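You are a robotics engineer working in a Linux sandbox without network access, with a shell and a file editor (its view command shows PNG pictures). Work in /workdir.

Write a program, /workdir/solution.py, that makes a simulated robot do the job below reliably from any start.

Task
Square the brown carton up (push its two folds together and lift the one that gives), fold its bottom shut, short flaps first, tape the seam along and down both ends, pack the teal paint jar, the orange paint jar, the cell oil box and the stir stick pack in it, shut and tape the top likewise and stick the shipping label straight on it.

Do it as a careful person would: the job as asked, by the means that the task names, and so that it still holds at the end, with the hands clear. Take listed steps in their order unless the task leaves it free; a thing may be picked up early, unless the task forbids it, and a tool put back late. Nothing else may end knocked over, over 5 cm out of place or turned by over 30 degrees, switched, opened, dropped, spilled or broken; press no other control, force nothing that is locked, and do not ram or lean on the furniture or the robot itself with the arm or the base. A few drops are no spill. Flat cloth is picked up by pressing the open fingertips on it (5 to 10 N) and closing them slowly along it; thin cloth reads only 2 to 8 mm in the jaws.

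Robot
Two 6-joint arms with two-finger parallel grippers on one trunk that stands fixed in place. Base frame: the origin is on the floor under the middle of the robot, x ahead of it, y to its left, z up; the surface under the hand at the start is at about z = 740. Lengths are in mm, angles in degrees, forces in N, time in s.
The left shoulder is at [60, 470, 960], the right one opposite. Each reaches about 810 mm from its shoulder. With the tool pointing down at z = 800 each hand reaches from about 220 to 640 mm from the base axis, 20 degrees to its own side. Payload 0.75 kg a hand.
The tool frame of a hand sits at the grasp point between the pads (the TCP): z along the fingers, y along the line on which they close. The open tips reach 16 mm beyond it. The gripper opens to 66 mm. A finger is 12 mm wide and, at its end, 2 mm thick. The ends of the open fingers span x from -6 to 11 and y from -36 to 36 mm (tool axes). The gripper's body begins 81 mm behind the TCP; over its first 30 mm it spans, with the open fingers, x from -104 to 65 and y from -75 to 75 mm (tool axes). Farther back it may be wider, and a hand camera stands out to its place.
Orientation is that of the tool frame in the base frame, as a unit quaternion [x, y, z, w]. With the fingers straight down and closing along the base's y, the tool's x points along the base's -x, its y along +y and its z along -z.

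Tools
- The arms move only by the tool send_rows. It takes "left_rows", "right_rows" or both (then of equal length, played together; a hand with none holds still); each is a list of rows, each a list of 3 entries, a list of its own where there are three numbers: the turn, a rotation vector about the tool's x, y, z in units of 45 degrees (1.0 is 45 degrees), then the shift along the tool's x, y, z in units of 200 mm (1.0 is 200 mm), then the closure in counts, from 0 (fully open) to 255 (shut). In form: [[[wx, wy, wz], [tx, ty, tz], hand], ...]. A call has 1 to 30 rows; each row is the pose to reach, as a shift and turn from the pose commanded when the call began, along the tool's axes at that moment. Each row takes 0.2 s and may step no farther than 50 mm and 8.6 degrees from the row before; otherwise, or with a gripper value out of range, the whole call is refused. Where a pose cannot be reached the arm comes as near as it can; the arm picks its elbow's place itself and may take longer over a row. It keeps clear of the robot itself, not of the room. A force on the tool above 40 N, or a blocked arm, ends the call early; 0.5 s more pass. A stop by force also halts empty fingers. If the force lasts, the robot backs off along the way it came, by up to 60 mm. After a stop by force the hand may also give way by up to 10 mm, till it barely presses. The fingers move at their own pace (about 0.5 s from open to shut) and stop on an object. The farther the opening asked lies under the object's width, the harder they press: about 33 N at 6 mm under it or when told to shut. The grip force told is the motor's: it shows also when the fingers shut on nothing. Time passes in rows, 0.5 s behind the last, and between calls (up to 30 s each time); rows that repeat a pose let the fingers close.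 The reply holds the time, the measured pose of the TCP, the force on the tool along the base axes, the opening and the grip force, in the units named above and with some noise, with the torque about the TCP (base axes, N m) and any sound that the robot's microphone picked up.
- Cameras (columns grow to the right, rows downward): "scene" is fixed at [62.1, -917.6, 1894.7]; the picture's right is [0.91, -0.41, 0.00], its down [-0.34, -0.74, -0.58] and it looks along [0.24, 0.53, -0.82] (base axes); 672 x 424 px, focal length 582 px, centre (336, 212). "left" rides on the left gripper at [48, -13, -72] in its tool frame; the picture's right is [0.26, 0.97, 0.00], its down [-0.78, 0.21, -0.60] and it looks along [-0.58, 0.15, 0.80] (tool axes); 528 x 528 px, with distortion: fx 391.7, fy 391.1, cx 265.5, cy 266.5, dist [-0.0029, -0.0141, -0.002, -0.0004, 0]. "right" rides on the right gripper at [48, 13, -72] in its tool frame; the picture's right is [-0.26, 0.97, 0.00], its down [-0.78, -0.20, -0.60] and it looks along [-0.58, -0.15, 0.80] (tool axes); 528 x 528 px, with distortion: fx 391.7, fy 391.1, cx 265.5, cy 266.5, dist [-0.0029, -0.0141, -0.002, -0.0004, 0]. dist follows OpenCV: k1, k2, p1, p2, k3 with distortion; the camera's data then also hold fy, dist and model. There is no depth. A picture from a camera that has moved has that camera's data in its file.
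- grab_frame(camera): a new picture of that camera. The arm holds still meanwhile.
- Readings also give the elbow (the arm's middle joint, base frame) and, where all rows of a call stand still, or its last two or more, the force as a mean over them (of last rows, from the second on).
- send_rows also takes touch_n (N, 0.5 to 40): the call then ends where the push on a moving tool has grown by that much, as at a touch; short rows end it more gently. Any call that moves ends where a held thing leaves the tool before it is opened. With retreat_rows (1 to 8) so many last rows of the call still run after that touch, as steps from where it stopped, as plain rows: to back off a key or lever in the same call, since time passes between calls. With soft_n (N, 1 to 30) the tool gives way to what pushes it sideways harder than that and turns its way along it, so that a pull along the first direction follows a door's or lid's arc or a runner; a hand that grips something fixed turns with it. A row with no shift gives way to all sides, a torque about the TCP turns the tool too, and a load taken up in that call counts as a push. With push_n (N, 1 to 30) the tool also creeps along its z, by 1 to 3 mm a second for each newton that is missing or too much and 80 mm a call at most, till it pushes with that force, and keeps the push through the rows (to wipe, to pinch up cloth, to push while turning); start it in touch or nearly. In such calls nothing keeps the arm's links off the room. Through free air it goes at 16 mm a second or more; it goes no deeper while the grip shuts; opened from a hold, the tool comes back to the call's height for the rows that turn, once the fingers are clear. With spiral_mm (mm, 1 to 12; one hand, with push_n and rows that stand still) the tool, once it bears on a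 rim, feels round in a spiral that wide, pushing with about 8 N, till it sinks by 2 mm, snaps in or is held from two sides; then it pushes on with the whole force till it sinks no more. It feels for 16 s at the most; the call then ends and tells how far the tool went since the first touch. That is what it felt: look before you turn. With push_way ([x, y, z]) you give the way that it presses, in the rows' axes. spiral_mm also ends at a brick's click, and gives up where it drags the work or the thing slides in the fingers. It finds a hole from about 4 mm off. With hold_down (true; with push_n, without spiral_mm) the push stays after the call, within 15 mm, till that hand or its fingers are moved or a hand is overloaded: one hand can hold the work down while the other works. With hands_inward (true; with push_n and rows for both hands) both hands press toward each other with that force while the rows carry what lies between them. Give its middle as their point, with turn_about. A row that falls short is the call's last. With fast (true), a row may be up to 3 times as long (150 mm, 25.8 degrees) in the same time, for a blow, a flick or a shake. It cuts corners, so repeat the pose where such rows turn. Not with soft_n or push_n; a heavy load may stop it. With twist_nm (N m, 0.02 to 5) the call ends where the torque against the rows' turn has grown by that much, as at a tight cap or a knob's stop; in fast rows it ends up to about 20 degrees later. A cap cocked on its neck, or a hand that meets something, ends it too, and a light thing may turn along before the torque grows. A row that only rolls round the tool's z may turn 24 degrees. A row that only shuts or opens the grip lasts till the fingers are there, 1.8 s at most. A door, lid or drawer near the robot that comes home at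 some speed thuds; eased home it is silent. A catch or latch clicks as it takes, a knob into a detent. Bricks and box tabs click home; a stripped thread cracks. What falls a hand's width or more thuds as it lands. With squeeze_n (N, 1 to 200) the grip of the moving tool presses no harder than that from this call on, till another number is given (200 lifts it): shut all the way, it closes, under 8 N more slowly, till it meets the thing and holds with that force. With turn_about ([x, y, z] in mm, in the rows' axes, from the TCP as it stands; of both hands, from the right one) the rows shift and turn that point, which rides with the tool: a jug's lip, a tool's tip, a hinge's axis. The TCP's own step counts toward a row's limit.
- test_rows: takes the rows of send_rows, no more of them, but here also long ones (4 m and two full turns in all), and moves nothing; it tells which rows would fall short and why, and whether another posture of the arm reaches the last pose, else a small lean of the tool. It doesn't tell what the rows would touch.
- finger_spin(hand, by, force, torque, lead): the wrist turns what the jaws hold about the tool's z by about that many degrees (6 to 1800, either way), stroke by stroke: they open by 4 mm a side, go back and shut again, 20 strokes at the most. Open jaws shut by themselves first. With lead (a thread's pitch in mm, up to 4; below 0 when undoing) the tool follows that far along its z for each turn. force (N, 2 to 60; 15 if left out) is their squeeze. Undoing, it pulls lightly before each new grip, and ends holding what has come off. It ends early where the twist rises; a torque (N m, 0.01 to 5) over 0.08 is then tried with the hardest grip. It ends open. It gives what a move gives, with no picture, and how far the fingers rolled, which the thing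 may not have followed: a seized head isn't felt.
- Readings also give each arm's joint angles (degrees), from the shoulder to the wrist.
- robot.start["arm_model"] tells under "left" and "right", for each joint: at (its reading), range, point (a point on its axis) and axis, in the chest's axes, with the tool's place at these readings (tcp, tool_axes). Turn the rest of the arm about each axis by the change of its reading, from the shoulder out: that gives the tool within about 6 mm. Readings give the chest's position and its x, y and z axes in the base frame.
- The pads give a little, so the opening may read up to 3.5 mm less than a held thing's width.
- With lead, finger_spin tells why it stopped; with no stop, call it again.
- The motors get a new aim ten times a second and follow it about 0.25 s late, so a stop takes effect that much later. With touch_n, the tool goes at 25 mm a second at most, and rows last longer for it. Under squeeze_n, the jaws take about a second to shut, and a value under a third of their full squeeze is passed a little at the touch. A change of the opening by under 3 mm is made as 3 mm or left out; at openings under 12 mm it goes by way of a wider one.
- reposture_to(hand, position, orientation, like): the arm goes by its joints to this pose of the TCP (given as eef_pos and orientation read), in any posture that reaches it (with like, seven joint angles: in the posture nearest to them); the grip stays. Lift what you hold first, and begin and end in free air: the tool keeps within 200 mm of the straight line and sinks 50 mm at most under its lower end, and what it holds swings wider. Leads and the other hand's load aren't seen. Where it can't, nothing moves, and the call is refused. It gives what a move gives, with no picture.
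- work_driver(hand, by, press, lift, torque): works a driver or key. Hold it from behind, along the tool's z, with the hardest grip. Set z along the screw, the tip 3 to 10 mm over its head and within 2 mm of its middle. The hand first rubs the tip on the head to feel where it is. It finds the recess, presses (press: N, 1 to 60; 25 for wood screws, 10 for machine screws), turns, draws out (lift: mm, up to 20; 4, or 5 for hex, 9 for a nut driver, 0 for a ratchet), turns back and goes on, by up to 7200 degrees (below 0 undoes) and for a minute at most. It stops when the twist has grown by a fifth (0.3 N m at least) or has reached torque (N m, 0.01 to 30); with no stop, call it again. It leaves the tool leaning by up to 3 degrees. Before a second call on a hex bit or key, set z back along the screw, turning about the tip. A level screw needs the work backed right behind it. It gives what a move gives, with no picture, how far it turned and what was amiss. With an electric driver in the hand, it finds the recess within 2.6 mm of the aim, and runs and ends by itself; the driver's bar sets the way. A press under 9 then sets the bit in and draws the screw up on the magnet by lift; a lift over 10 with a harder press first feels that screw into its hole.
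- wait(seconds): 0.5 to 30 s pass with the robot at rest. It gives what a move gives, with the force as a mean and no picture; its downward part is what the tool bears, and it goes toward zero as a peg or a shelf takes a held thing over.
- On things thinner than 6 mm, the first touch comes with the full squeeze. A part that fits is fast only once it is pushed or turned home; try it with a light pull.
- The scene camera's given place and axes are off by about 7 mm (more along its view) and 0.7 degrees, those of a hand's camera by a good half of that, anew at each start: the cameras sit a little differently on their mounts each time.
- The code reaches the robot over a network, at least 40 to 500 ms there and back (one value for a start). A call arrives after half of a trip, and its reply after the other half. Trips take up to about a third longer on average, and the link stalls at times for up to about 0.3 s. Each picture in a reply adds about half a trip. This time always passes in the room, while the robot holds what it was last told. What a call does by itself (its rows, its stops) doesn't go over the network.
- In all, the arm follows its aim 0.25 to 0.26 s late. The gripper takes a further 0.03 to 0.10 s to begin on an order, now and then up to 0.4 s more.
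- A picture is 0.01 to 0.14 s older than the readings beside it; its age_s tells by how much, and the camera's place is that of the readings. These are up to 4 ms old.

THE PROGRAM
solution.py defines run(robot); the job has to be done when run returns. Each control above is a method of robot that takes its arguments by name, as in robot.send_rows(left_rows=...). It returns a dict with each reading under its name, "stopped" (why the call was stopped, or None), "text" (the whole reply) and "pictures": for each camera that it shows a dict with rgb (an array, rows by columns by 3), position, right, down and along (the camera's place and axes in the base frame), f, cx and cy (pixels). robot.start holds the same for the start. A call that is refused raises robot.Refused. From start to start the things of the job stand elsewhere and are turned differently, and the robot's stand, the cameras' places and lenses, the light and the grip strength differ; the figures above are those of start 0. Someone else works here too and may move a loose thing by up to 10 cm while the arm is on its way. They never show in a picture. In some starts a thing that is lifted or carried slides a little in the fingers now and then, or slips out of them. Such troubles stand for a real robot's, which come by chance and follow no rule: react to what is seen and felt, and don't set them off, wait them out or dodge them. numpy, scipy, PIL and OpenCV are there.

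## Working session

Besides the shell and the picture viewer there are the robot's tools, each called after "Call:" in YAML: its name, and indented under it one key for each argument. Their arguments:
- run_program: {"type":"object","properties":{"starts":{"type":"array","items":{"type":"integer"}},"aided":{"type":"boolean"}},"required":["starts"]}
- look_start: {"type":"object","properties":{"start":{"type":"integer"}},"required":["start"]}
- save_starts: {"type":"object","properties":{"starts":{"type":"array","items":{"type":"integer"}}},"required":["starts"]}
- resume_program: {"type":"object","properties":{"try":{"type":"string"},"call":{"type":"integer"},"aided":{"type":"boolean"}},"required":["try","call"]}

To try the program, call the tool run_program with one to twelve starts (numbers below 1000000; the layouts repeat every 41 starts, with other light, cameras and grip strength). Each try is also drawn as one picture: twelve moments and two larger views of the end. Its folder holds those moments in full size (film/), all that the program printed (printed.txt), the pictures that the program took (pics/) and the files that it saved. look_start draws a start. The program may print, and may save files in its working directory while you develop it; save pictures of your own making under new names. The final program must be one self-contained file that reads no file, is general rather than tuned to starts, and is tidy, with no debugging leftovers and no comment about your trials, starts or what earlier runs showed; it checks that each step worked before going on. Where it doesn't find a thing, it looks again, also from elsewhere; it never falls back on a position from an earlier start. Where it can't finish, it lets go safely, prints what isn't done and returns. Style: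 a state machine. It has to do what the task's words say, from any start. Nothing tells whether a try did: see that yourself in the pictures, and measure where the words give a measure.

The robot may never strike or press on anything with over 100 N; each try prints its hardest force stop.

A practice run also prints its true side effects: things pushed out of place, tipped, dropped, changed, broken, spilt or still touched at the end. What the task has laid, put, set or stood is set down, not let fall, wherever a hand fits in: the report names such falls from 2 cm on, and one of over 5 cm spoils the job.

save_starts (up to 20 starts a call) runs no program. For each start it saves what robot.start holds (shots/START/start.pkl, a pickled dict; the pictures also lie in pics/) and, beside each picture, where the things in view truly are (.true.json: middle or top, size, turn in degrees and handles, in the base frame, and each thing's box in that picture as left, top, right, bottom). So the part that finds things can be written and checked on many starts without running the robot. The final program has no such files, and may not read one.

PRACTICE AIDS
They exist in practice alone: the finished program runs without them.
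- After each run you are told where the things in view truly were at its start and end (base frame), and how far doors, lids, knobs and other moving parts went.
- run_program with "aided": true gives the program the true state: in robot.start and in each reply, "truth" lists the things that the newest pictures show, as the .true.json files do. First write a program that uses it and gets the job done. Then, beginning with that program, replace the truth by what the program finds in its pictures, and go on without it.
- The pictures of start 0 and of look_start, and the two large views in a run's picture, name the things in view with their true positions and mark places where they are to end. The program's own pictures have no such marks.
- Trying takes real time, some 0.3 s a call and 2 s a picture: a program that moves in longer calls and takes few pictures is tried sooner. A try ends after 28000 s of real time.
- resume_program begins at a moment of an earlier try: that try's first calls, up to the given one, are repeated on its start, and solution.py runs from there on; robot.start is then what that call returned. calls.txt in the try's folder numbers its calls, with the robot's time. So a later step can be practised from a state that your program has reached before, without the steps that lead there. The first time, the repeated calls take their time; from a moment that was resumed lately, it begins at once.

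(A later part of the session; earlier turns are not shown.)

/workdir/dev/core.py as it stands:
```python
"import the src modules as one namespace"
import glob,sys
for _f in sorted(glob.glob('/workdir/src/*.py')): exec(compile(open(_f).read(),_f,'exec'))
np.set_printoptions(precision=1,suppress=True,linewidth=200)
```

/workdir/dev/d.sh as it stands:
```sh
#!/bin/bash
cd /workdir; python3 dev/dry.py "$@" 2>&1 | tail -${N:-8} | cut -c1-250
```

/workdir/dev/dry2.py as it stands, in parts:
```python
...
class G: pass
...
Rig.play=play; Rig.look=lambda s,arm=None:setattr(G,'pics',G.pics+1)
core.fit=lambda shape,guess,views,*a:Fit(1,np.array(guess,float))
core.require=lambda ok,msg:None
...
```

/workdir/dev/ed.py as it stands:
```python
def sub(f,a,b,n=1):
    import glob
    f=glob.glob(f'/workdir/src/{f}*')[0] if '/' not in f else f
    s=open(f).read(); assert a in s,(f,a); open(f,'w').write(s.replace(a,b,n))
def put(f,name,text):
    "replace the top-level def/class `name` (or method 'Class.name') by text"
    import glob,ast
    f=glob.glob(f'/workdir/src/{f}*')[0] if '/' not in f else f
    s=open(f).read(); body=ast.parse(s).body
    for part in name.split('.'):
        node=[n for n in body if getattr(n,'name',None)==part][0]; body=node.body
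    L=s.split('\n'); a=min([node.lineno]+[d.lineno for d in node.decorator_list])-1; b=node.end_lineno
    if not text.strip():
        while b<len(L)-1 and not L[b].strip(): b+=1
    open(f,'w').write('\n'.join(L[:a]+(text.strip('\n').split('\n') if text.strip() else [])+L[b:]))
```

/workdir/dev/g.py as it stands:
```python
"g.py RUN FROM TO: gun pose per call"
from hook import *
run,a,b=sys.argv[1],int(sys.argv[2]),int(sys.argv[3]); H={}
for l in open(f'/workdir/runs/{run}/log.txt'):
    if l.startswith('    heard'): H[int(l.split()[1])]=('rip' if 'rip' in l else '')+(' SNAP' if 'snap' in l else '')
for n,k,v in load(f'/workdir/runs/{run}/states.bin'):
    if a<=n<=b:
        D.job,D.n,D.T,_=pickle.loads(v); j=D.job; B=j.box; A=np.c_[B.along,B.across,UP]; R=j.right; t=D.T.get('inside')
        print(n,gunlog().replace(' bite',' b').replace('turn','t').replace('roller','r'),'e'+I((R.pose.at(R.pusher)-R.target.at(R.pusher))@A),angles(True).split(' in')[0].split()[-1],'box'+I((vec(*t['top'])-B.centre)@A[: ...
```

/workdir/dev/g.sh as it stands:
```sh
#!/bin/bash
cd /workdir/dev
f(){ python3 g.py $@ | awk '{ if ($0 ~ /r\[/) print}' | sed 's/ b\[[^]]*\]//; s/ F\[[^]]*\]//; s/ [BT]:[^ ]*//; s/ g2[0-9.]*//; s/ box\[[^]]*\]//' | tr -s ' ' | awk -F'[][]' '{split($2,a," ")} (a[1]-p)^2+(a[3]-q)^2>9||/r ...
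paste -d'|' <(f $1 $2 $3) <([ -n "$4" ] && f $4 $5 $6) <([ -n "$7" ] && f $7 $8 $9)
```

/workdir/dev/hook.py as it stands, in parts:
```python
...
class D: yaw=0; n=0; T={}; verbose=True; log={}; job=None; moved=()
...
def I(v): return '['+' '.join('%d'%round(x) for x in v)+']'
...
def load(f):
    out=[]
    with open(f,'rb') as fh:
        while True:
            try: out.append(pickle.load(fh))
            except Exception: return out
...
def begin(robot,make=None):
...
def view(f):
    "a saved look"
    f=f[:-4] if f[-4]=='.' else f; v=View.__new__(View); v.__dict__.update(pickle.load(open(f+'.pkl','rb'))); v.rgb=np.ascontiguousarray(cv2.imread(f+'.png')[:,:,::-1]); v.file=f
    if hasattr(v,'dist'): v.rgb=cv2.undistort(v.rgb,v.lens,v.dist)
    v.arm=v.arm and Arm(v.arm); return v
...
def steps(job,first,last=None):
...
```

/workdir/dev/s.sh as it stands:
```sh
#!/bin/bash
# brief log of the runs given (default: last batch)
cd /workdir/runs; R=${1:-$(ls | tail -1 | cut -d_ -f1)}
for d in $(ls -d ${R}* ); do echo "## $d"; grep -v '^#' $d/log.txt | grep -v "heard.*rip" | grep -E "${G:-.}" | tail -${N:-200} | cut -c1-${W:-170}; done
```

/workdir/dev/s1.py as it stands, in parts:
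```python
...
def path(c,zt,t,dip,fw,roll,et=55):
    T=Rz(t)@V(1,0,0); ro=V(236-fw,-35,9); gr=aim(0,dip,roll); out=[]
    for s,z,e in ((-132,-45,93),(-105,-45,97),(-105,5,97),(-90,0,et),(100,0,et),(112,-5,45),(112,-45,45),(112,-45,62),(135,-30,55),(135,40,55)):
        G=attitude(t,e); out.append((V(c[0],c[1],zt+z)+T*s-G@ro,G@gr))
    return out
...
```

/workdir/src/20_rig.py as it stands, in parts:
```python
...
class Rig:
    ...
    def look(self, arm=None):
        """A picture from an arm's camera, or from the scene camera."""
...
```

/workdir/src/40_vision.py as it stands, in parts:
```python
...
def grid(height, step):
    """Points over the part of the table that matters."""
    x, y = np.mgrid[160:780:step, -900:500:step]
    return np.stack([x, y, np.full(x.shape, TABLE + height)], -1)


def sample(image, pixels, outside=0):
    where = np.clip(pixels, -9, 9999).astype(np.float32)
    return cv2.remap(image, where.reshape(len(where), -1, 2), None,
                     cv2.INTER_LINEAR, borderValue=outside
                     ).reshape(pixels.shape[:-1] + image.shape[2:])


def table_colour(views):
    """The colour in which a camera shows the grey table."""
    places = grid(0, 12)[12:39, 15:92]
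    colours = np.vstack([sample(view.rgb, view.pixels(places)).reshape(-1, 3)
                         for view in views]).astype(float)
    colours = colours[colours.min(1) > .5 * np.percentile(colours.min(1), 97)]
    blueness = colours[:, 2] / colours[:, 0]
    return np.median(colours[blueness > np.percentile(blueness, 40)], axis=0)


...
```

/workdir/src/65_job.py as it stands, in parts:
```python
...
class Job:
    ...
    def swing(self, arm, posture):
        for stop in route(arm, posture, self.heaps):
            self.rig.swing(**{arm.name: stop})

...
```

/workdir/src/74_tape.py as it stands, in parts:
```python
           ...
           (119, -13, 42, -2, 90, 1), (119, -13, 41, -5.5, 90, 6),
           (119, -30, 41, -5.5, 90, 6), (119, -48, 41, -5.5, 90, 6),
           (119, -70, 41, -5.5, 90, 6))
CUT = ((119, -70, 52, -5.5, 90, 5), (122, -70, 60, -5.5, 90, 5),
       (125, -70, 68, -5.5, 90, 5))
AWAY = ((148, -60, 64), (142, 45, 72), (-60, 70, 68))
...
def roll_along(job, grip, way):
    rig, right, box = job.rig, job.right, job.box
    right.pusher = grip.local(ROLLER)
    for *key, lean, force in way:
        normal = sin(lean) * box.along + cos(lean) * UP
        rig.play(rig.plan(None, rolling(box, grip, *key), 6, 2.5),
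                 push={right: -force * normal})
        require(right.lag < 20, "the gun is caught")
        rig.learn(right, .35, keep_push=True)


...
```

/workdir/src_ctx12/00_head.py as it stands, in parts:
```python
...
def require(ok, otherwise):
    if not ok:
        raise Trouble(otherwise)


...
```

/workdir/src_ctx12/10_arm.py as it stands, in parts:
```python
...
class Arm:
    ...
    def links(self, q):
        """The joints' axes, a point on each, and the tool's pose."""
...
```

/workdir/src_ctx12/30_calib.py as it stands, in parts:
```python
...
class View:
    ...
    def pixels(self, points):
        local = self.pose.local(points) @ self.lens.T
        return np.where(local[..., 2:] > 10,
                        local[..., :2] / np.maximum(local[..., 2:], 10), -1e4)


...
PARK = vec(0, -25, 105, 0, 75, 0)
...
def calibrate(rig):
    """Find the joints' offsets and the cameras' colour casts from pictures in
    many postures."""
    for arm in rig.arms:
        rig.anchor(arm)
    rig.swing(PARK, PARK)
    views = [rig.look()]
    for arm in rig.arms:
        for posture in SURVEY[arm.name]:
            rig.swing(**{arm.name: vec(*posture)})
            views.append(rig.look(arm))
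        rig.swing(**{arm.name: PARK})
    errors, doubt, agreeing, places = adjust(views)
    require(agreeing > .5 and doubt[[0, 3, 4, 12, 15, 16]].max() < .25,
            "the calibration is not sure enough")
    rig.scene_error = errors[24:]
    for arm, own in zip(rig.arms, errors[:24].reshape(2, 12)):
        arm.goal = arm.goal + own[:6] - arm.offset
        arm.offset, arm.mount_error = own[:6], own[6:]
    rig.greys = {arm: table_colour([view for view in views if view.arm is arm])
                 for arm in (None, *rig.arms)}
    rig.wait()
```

View /workdir/dev/a.png

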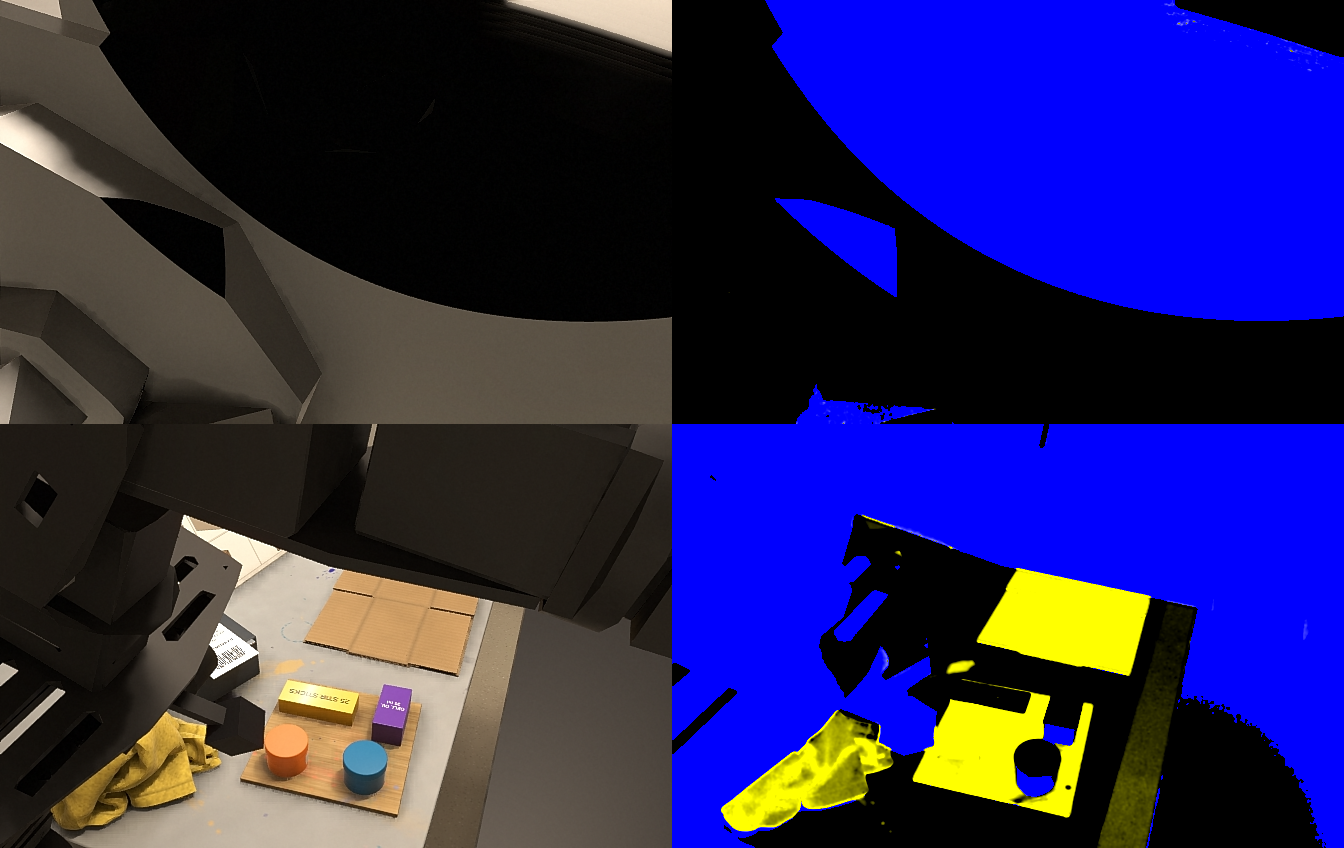

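```bash
cd /workdir/dev; cat > t2.py <<'EOF'
from hook import *
o=[]
for s in range(41):
    r=pickle.load(open(f'/workdir/shots/{s}/start.pkl','rb')); c=r['pictures']['scene']; d=[]
    for a in (Arm('left'),Arm('right')):
        _,pt,tool=a.links(PARK); L=np.vstack([np.linspace(pt[1],pt[2],9),np.linspace(pt[2],pt[3],9),np.linspace(pt[3],tool.p,9)]); d.append(norm(L-c['position'],axis=1).min())
    o.append(f"{s}{I(c['position'])}d{min(d):.0f}")
print(' '.join(o)); print(PARK)
EOF
python3 t2.py; sed -n '1,/^def calibrate/p' ../src/30_calib.py
```

```text
0[62 -918 1895]d761 1[395 486 1489]d212 2[160 -665 1619]d380 3[281 -804 1390]d343 4[311 -843 1405]d386 5[45 -890 1475]d468 6[-335 -767 1704]d626 7[192 -818 1432]d374 8[170 -707 1558]d356 9[206 -878 1390]d418 10[51 356 1624]d369 11[135 -837 1374]d378 12[54 -791 1498]d392 13[435 540 1331]d163 14[415 633 1342]d211 15[-133 403 1404]d201 16[422 -842 1389]d405 17[-56 -1075 1668]d732 18[84 -823 1364]d364 19[-129 410 1910]d666 20[124 -1167 1648]d785 21[188 -1121 1683]d756 22[477 511 1620]d369 23[190 -777 1511]d375 24[147 -899 1407]d445 25[272 936 1550]d525 26[272 1245 1887]d967 27[364 -848 1674]d531 28[290 -1014 1716]d680 29[137 614 1385]d176 30[447 569 1464]d246 31[-45 683 1589]d395 32[-80 400 1390]d164 33[70 -1111 1722]d779 34[398 -1018 1466]d582 35[349 -808 1474]d381 36[287 -787 1431]d340 37[183 -792 1492]d378 38[152 -932 1332]d465 39[236 -864 1495]d438 40[48 -746 1350]d288
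[  0. -25. 105.   0.  75.   0.]
# ---------------------------------------------------------------- cameras

def camera_pose(picture):
    u, _, v = np.linalg.svd(np.c_[picture["right"], picture["down"],
                                  picture["along"]])
    return Pose(vec(*picture["position"]), u @ v)


class View:
    """A picture with its camera's pose (x right, y down, z along)."""

    def __init__(self, picture, arm):
        self.arm = arm
        self.lens = np.array([[picture["f"], 0, picture["cx"]],
                              [0, picture.get("fy", picture["f"]),
                               picture["cy"]], [0, 0, 1]])
        self.rgb = cv2.undistort(
            np.ascontiguousarray(picture["rgb"], np.uint8), self.lens,
            np.array(picture.get("dist", np.zeros(5)), float))
        self.grey = None                # how this camera shows the table
        self.pose = self.mount = camera_pose(picture)
        if arm:
            self.mount = arm.mount
            self.raw = arm.nearby(arm.q - arm.offset,
                                  self.pose.then(arm.mount.inverse()))

    def correct(self, errors):
        """Set the pose for the joints' offsets and the mount's errors."""
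        shift, tilt = errors[-6:-3], errors[-3:]
        self.pose = self.mount.then(Pose(shift, turn(tilt)))
        if self.arm:
            self.q = self.raw + errors[:6]
            self.tool = self.arm.forward(self.q)
            self.pose = self.tool.then(self.pose)

    def twists(self):
        """The camera's shift (mm) and turn (rad) per unit of each error."""
        by_mount = np.kron(np.diag([1, np.radians(1)]), self.pose.R)
        if not self.arm:
            return by_mount
        by_joint = self.arm.jacobian(self.q, self.pose.p) * np.radians(
            np.repeat([1000, 1], 3))[:, None]
        return np.c_[by_joint, by_mount]

    def flat(self, pixels):
        """Picture coordinates at unit depth."""
        return (np.array(pixels) - self.lens[:2, 2]) / self.lens.diagonal()[:2]

    def rays(self, flat):
        rays = np.c_[flat, np.ones(len(flat))] @ self.pose.R.T
        return rays / norm(rays, axis=1, keepdims=True)

    def pixels(self, points):
        local = self.pose.local(points) @ self.lens.T
        return np.where(local[..., 2:] > 10,
                        local[..., :2] / np.maximum(local[..., 2:], 10), -1e4)


def features(view):
    """Distinct spots of a picture, apart from the fingers."""
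    mask = np.full(view.rgb.shape[:2], 255, np.uint8)
    if view.arm:
        for finger in ([(0, 220), (170, 135), (185, 200), (15, 528), (0, 528)],
                       [(360, 195), (415, 185), (528, 255), (528, 528),
                        (425, 528)]):
            cv2.fillPoly(mask, [np.array(finger)], 0)
        mask = np.ascontiguousarray(mask[:, ::-view.arm.side])
    spots, looks = cv2.SIFT_create(1000, contrastThreshold=.02).detectAndCompute(
        cv2.cvtColor(view.rgb, cv2.COLOR_RGB2GRAY), mask)
    if len(spots) < 8:
        return np.zeros((0, 2)), np.zeros((0, 128), np.float32)
    return (view.flat([spot.pt for spot in spots]),
            np.sqrt(looks / looks.sum(1, keepdims=True)))


def matches(a, b, spots_a, spots_b, slack):
    """Index pairs of the spots that two views share."""
    (flat_a, looks_a), (flat_b, looks_b) = spots_a, spots_b
    if min(len(flat_a), len(flat_b)) < 8:
        return []
    likeness = looks_a @ looks_b.T
    second, best = np.partition(likeness, -2, axis=1)[:, -2:].T
    mate = likeness.argmax(1)
    across = np.cross(unit(b.pose.p - a.pose.p), a.rays(flat_a))
    off_plane = (across * b.rays(flat_b[mate])).sum(1) / norm(across, axis=1)
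    i = np.flatnonzero((1 - best < .6 * (1 - second)) & (best > .9)
                       & (likeness.argmax(0)[mate] == np.arange(len(mate)))
                       & (np.abs(off_plane) < sin(slack)))
    if len(i) < 7:
        return []
    pairs = flat_a[i], flat_b[mate[i]]
    fits = [(cv2.findHomography(*pairs, cv2.RANSAC, .0065)[1], 6)]
    if len(i) >= 12:
        fits.append((cv2.findEssentialMat(*pairs, np.eye(3), cv2.RANSAC, .99,
                                          .0026)[1], 12))
    keep = np.zeros(len(i), bool)
    for inliers, least in fits:
        if inliers is not None and inliers.sum() >= least:
            keep |= inliers.ravel() > 0
    return zip(i[keep], mate[i[keep]])


def sightings(views):
    """Arrays of view, point and picture place for points seen thrice."""
    spots = [features(view) for view in views]
    first = np.cumsum([0] + [len(flat) for flat, _ in spots])
    links = np.array([(first[a] + i, first[b] + j)
                      for a in range(len(views)) for b in range(a)
                      for i, j in matches(views[a], views[b], spots[a],
                                          spots[b], 9)]).reshape(-1, 2)
    _, point = sparse.csgraph.connected_components(sparse.coo_matrix(
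        (np.ones(len(links)), links.T), (first[-1],) * 2), directed=False)
    view = np.repeat(np.arange(len(views)), np.diff(first))
    _, which, repeats = np.unique(point * len(views) + view,
                                  return_inverse=True, return_counts=True)
    keep = repeats[which] == 1
    keep &= np.bincount(point, keep)[point] >= 3
    return (view[keep], np.unique(point[keep], return_inverse=True)[1],
            np.vstack([flat for flat, _ in spots])[keep])


def sum_by(index, values):
    total = np.zeros((index.max() + 1,) + values.shape[1:])
    np.add.at(total, index, values)
    return total


def adjust(views):
    """Bundle adjustment: joint offsets and mount errors of the left arm and
    the right arm, then the scene camera's errors; and their uncertainty."""
    arm_spread = [1.3, .4, .3, 2.5, 1.8, 1.8, 2, 2, 5, .4, .4, .4]
    prior = vec(*arm_spread, *arm_spread, 5, 5, 10, .6, .6, .6) ** -2
    parts = [slice(24, 30) if not view.arm else
             slice(0, 12) if view.arm.side < 0 else slice(12, 24)
             for view in views]
    seen_by, point, flat = sightings(views)
    if len(point) < 100:
        raise Trouble("too little to see for the calibration")
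    errors, places = np.zeros(30), None
    for scale in (30, 30, 20, 12, 8, 5, 3, 2, 1.5, 1.2, 1, 1, 1, 1):
        twists = np.zeros((len(views), 6, 30))
        for view, part, twist in zip(views, parts, twists):
            view.correct(errors[part])
            twist[:, part] = view.twists()
        eyes = np.array([view.pose.p for view in views])[seen_by]
        axes = np.array([view.pose.R for view in views])[seen_by]
        if places is None:
            rays = np.einsum("nij,nj->ni", axes, np.c_[flat, np.ones(len(flat))])
            rays /= norm(rays, axis=1, keepdims=True)
            across = np.eye(3) - rays[:, :, None] * rays[:, None]
            places = np.linalg.solve(
                sum_by(point, across) + 1e-7 * np.eye(3),
                sum_by(point, across @ eyes[:, :, None]))[:, :, 0]
        sight = places[point] - eyes
        local = np.einsum("nji,nj->ni", axes, sight)
        depth = np.maximum(local[:, 2:], 20)
        miss = (local[:, :2] / depth - flat) * 390
        root = (local[:, 2] > 20) * (
            1 + (norm(miss, axis=1) / scale) ** 2) ** -.75
        by_place = np.concatenate(
            [np.tile(np.eye(2), (len(flat), 1, 1)),
             -(local[:, :2] / depth)[:, :, None]], 2
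        ) @ axes.transpose(0, 2, 1) * (390 * root / depth[:, 0])[:, None, None]
        by_error = np.concatenate(
            [-by_place, np.cross(by_place, sight[:, None])], 2) @ twists[seen_by]
        both = np.concatenate([by_error, (miss * root[:, None])[:, :, None]], 2)
        mixed = sum_by(point, by_place.transpose(0, 2, 1) @ both)
        moved = np.linalg.solve(sum_by(
            point, by_place.transpose(0, 2, 1) @ by_place) + 1e-5 * np.eye(3),
            mixed)
        normal = (np.tensordot(both, both, ([0, 1], [0, 1]))
                  - np.tensordot(mixed, moved, ([0, 1], [0, 1])))
        covariance = np.linalg.inv(normal[:30, :30] + np.diag(prior))
        step = -covariance @ (normal[:30, 30] + prior * errors)
        errors = errors + step
        places = places - np.clip(moved @ np.r_[step, 1], -60, 60)
    return errors, np.sqrt(covariance.diagonal()), np.mean(root > .5), places


PARK = vec(0, -25, 105, 0, 75, 0)
SURVEY = {
    "left": [(40, 20, 75, -10, 75, -15), (30, 30, 70, 15, 70, -45),
             (60, 10, 80, -20, 75, -35), (65, 20, 65, 0, 95, -10),
             (75, 30, 75, -30, 75, -25), (55, 0, 95, 10, 85, 25),
             (55, -5, 110, -20, 60, 5), (40, 50, 50, 55, 70, 15),
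             (60, 45, 45, -5, 85, 70), (60, 40, 35, -5, 90, -10),
             (55, 30, 40, -10, 90, -80), (70, 30, 90, -85, 30, -145),
             (80, 5, 105, -70, 45, -135), (50, 10, 105, 85, 25, 35),
             (55, 25, 80, -25, 20, 150)],
    "right": [(20, -5, 130, 25, 25, 50), (35, -15, 115, 15, 65, -5),
              (45, 10, 100, -10, 60, -50), (5, 15, 85, 0, 80, -105),
              (-25, -10, 105, 0, 85, -110), (5, -40, 140, 15, 60, -85),
              (-5, -40, 160, 5, 25, -95), (50, -10, 140, 90, 15, 25),
              (15, -30, 145, 15, 20, 115), (55, 15, 100, -20, 60, 145),
              (40, 5, 95, -5, 70, 130), (60, 15, 75, 5, 70, 95),
              (35, 20, 80, -5, 40, 130), (35, 20, 70, -5, 85, 45),
              (80, -35, 150, -65, 60, -40)]}


def calibrate(rig):
```

```bash
cd /workdir && cat > /tmp/e1.py <<'EOF'
import sys; sys.path.insert(0,'/workdir/dev')
from ed import *
sub('30','''    rig.swing(PARK, PARK)
    views = [rig.look()]
''','''    unparked = rig.look()
    rig.swing(PARK, PARK)
    views = [max(unparked, rig.look(), key=lambda view: table_shown(view).mean())]
''')
put('40','table_colour','''
def table_shown(view):
    """The colours that a picture has where the table is."""
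    return sample(view.rgb, view.pixels(grid(0, 12)[12:39, 15:92])).reshape(-1, 3)


def table_colour(views):
    """The colour in which a camera shows the grey table."""
    colours = np.vstack([table_shown(view) for view in views]).astype(float)
    colours = colours[colours.min(1) > .5 * np.percentile(colours.min(1), 97)]
    blueness = colours[:, 2] / colours[:, 0]
    return np.median(colours[blueness >= np.percentile(blueness, 40)], axis=0)
''')
sub('/workdir/dev/dry2.py',"core.fit=lambda shape,guess,views,*a:Fit(1,np.array(guess,float))","core.fit=lambda shape,guess,views,*a:Fit(1+(shape.name=='carton' and 'tape' in G.state and guess[-1]>80 and any(f.line.startswith('require(min') for f in traceback.extract_stack())),np.array(guess,float))")
EOF
python3 /tmp/e1.py; cat > dev/exp.py <<'EOF'
from hook import *
FIRST=None; LAST=None
def run(robot):
    j=begin(robot); D.top=True; D.tries=3
    steps(j,FIRST or getattr(j,'state','calibrate'),LAST)
EOF
time python3 dev/dry2.py | awk 'NF>4' | cut -c1-200
```

```text
20 x411 c616 p150 turn_over65:lgoods=4 
real	2m52.537s
user	5m36.163s
sys	0m0.088s
```

```bash
cd /workdir && sed -i "s/^FIRST=.*/FIRST='tape bottom'; LAST='tape bottom'/" dev/exp.py && dev/d.sh 119_start102 279
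```

```text
dry end 368
```

Call:
resume_program:
  try: "119_start102"
  call: 279
  aided: true

```text
start 102: the program ran to its end; ended at 779 s after 89 calls; force stops 0; side effects: order board was pushed out of place; picture: runs/121_start102/film.png
truly, at the start (base frame, mm): brown carton middle [410.0, -280.0, 742.0], turned -92.0 degrees; teal paint jar middle [440.0, 47.0, 769.0], turned -70.0 degrees; brown carton inside top [366.0, -278.0, 818.0], turned -92.0 degrees; orange paint jar middle [474.0, -47.0, 769.0], turned -70.0 degrees; cell oil box middle [341.0, 27.0, 766.0], turned -70.0 degrees; stir stick pack middle [375.0, -70.0, 761.0], turned -70.0 degrees; shipping label middle [614.0, -68.0, 815.0], turned -59.0 degrees; order board middle [405.0, -19.0, 744.0], turned -70.0 degrees; brown carton back wall middle [405.0, -430.0, 751.0], turned to 178.0 degrees (shut 90.0, open 0.0); brown carton back bottom flap middle [316.0, -427.0, 751.0], turned to 0.0 degrees (shut 90.0, open 0.0); brown carton back top flap middle [494.0, -433.0, 751.0], turned to 0.0 degrees (shut 90.0, open 0.0); brown carton front bottom flap middle [322.0, -277.0, 742.0], turned to 0.0 degrees (shut 90.0, open 0.0); brown carton left wall middle [412.0, -250.0, 748.0], turned to 2.0 degrees (shut 90.0, open 0.0); brown carton left bottom flap middle [327.0, -247.0, 748.0], turned to 0.0 degrees (shut 90.0, open 0.0); brown carton front top flap middle [499.0, -283.0, 742.0], turned to 0.0 degrees (shut 90.0, open 0.0); brown carton left top flap middle [496.0, -253.0, 748.0], turned to 0.0 degrees (shut 90.0, open 0.0)
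truly, at the end (base frame, mm): brown carton middle [354.0, -172.0, 866.0], turned -34.0 degrees; teal paint jar middle [460.0, 232.0, 769.0], turned -82.0 degrees; brown carton inside top [397.0, -109.0, 911.0], turned -34.0 degrees; orange paint jar middle [474.0, 119.0, 769.0], turned -75.0 degrees; cell oil box middle [348.0, 204.0, 766.0], turned -75.0 degrees; stir stick pack middle [374.0, 105.0, 761.0], turned -75.0 degrees; shipping label middle [614.0, -68.0, 815.0], turned -59.0 degrees; brown carton front bottom flap middle [376.0, -141.0, 917.0], turned to 90.3 degrees (shut 90.0, open 0.0); brown carton right bottom flap middle [456.0, -148.0, 910.0], turned to 94.4 degrees (shut 90.0, open 0.0); brown carton right wall middle [487.0, -170.0, 866.0], turned to 88.6 degrees (shut 90.0, open 0.0); red tape gun middle [514.0, -667.0, 777.0], turned -17.0 degrees; brown carton back bottom flap middle [422.0, -79.0, 917.0], turned to 90.5 degrees (shut 90.0, open 0.0)
truly, parts that move: brown carton back wall turns from 90 (shut) to 0 (open) degrees: 178 at the start, 45 to 178 on the way, 91.4 at the end; brown carton back bottom flap turns from 90 (shut) to 0 (open) degrees: 0 at the start, -18.2 to 90.5 on the way, 90.5 at the end; brown carton back top flap turns from 90 (shut) to 0 (open) degrees: 0 at the start, 0 to 3.6 on the way, 2 at the end; brown carton front bottom flap turns from 90 (shut) to 0 (open) degrees: 0 at the start, -2.1 to 90.4 on the way, 90.3 at the end; brown carton left wall turns from 90 (shut) to 0 (open) degrees: 2 at the start, 2 to 135 on the way, 88.6 at the end; brown carton left bottom flap turns from 90 (shut) to 0 (open) degrees: 0 at the start, 0 to 158 on the way, 91.8 at the end; brown carton front top flap turns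 from 90 (shut) to 0 (open) degrees: 0 at the start, 0 to 4 on the way, 1.3 at the end; brown carton left top flap turns from 90 (shut) to 0 (open) degrees: 0 at the start, 0 to 0 on the way, 0 at the end
```

```bash
cd /workdir && dev/s.sh 121; dev/g.sh 121_start102 312 355
```

```text
## 121_start102
resumed from /workdir/runs/119_start102/states.bin 281 dist 0.5
== tape bottom @281
  loc #286 carton q70,70,67,58 [394 -116 143 -2 50 53] d[0 1 -1] W88 B:90,94,48,53 T:0,-,1,-
  loc #289 tape g q90 [411 -658 342] d[-2 -2 0] 
  con #292 tape g q80 [410 -655 341] d[-3 1 -1] 
   sight 306 q60,60,61 tilt 1.5 [7 0 -1] roller [-165 -5 54] true  roller[-168 -2 51] e90 turn[-0.8  0.4] bite[
  con #308 carton q79 [392 -116 144 2 49 53] d[-2 1 0] 
   gun 329  roller[-61 5 10] e66 turn[-0.8  1.4] bite[42 -3 -4] F[-1 6 6] g21.8 W88 B:92,94,90,90
   gun 348  roller[118 1 -73] e42 turn[-1.7 -6. ] bite[39 -5 -6] F[7 0 -1] g23.0 W88 B:92,94,90,90
! TROUBLE 351 tape bottom: the gun is caught ['74:155', '74:138', '74:89', '00:24']
    heard 353 snap
END 370
312 r[-168 -2 51] e90 t[-0.8 0.4] e[0 -1 -4] ||
316 r[-140 5 -70] e93 t[-0.6 0.5] e[0 -1 -4] ||
317 r[-140 8 -65] e92 t[-1.1 0.4] e[0 1 0] ||
318 r[-122 8 -67] e94 t[-0.3 0.3] e[-2 -1 0] ||
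319 r[-123 8 -64] e92 t[-1.1 6.6] e[-2 1 0] ||
320 r[-119 8 -46] e93 t[-1.1 5.9] e[-1 1 0] rip||
321 r[-117 6 -26] e94 t[-1.1 5.8] e[1 0 2] rip||
322 r[-118 7 -8] e93 t[-0.9 6.2] e[1 0 3] rip||
323 r[-122 6 -13] e93 t[-0.7 1.4] e[2 -2 -1] ||
324 r[-122 7 2] e87 t[-0.5 1.2] e[2 -1 -2] ||
325 r[-114 7 13] e80 t[-0.7 1.3] e[2 -1 -2] ||
326 r[-105 7 13] e76 t[-0.6 0.8] e[1 0 -1] ||
327 r[-106 6 10] e74 t[-0.4 0.9] e[-1 -2 3] rip||
328 r[-93 4 11] e69 t[-1.2 1.4] e[-5 -2 3] ||
329 r[-61 5 10] e66 t[-0.8 1.4] e[-4 -1 3] rip||
335 r[-35 6 10] e65 t[-1.1 1.8] e[-6 2 3] rip||
336 r[3 5 10] e65 t[-1. 1.6] e[-4 1 3] rip||
337 r[40 4 10] e63 t[-1.3 1.6] e[-2 1 3] rip||
338 r[72 4 10] e60 t[-1.6 2. ] e[-1 2 3] rip||
339 r[96 3 10] e57 t[-1.3 2.5] e[0 2 3] rip||
340 r[102 3 15] e55 t[-1.5 1.2] e[9 2 0] ||
341 r[119 5 13] e51 t[-1.1 0.9] e[6 2 0] ||
342 r[126 4 1] e49 t[-1.1 0.1] e[5 2 0] ||
343 r[119 0 -12] e45 t[-1.6 0.6] e[2 0 -1] ||
345 r[118 4 -18] e43 t[-1.4 -5.9] e[6 2 -3] rip||
346 r[116 5 -32] e42 t[-1.1 -5.7] e[6 3 -1] rip||
347 r[119 3 -50] e42 t[-1.4 -6.2] e[6 1 0] rip||
348 r[118 1 -73] e42 t[-1.7 -6. ] e[6 0 -2] ||
349 r[121 -1 -68] e52 t[-2.9 -5.6] e[9 2 5] ||
350 r[131 -2 -65] e60 t[-3.8 -5.7] e[14 4 8] ||
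351 r[140 -2 -61] e69 t[-4. -5.6] e[20 5 12] ||
353 r[127 -2 -28] e69 t[-2.4 -6. ] e[6 -1 -5] SNAP||
354 r[115 4 26] e67 t[-0.8 -3.9] e[2 0 -2] ||
355 r[114 3 76] e67 t[-0.4 -4. ] e[1 -1 -2] ||
```

```bash
cd /workdir; grep -h -B1 -A1 "snap" runs/11[0-9]*/log.txt | grep -E "gun|snap" | cut -c1-40 | tr -s ' ' | tr '\n' ';' | cut -c1-1500
```

```text
 heard 312 snap; heard 673 snap, rip; heard 699 snap, rip; gun 699 roller[125 9 -71] e41 turn[ ; heard 700 snap; heard 326 snap, rip; heard 341 snap, rip; gun 344 roller[117 1 -67] e41 turn[-; heard 345 snap; heard 420 snap; heard 437 snap; gun 525 roller[119 -6 -69] e42 turn[; heard 526 snap; heard 374 snap; heard 867 snap, rip; heard 888 snap, rip; heard 890 snap, rip; heard 895 snap; heard 406 snap; gun 487 roller[121 5 -73] e42 turn[ ; heard 488 snap; gun 582 roller[120 9 -69] e41 turn[ ; heard 583 snap; heard 374 snap; heard 468 snap; heard 1059 snap, rip; heard 1075 snap; heard 320 snap; heard 722 snap, rip; heard 747 snap, rip; heard 751 snap; heard 804 snap, rip; heard 830 snap, rip; gun 830 roller[123 -1 -73] e42 turn[; heard 831 snap; heard 285 snap, rip; heard 299 snap, rip; gun 302 roller[120 -6 -64] e41 turn[; heard 303 snap;
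```

```bash
cd /workdir && cat > /tmp/e1.py <<'EOF'
import sys; sys.path.insert(0,'/workdir/dev')
from ed import *
sub('74','''(119, -48, 41, -5.5, 90, 6),
           (119, -70, 41, -5.5, 90, 6))
CUT = ((119, -70, 52, -5.5, 90, 5), (122, -70, 60, -5.5, 90, 5),
       (125, -70, 68, -5.5, 90, 5))''','''(119, -46, 41, -5.5, 90, 6),
           (119, -63, 41, -5.5, 90, 6))
CUT = ((119, -64, 52, -5.5, 90, 5), (122, -64, 60, -5.5, 90, 5))''')
sub('74','right.lag < 20','right.lag < 25')
EOF
python3 /tmp/e1.py; sed -i "s/^FIRST=.*/FIRST=None; LAST=None/" dev/exp.py; python3 dev/dry2.py 0 13 24 | cut -c1-200
```

```text
0 x357 c622 p150  
13 x350 c632 p153  
24 x357 c626 p153  
```

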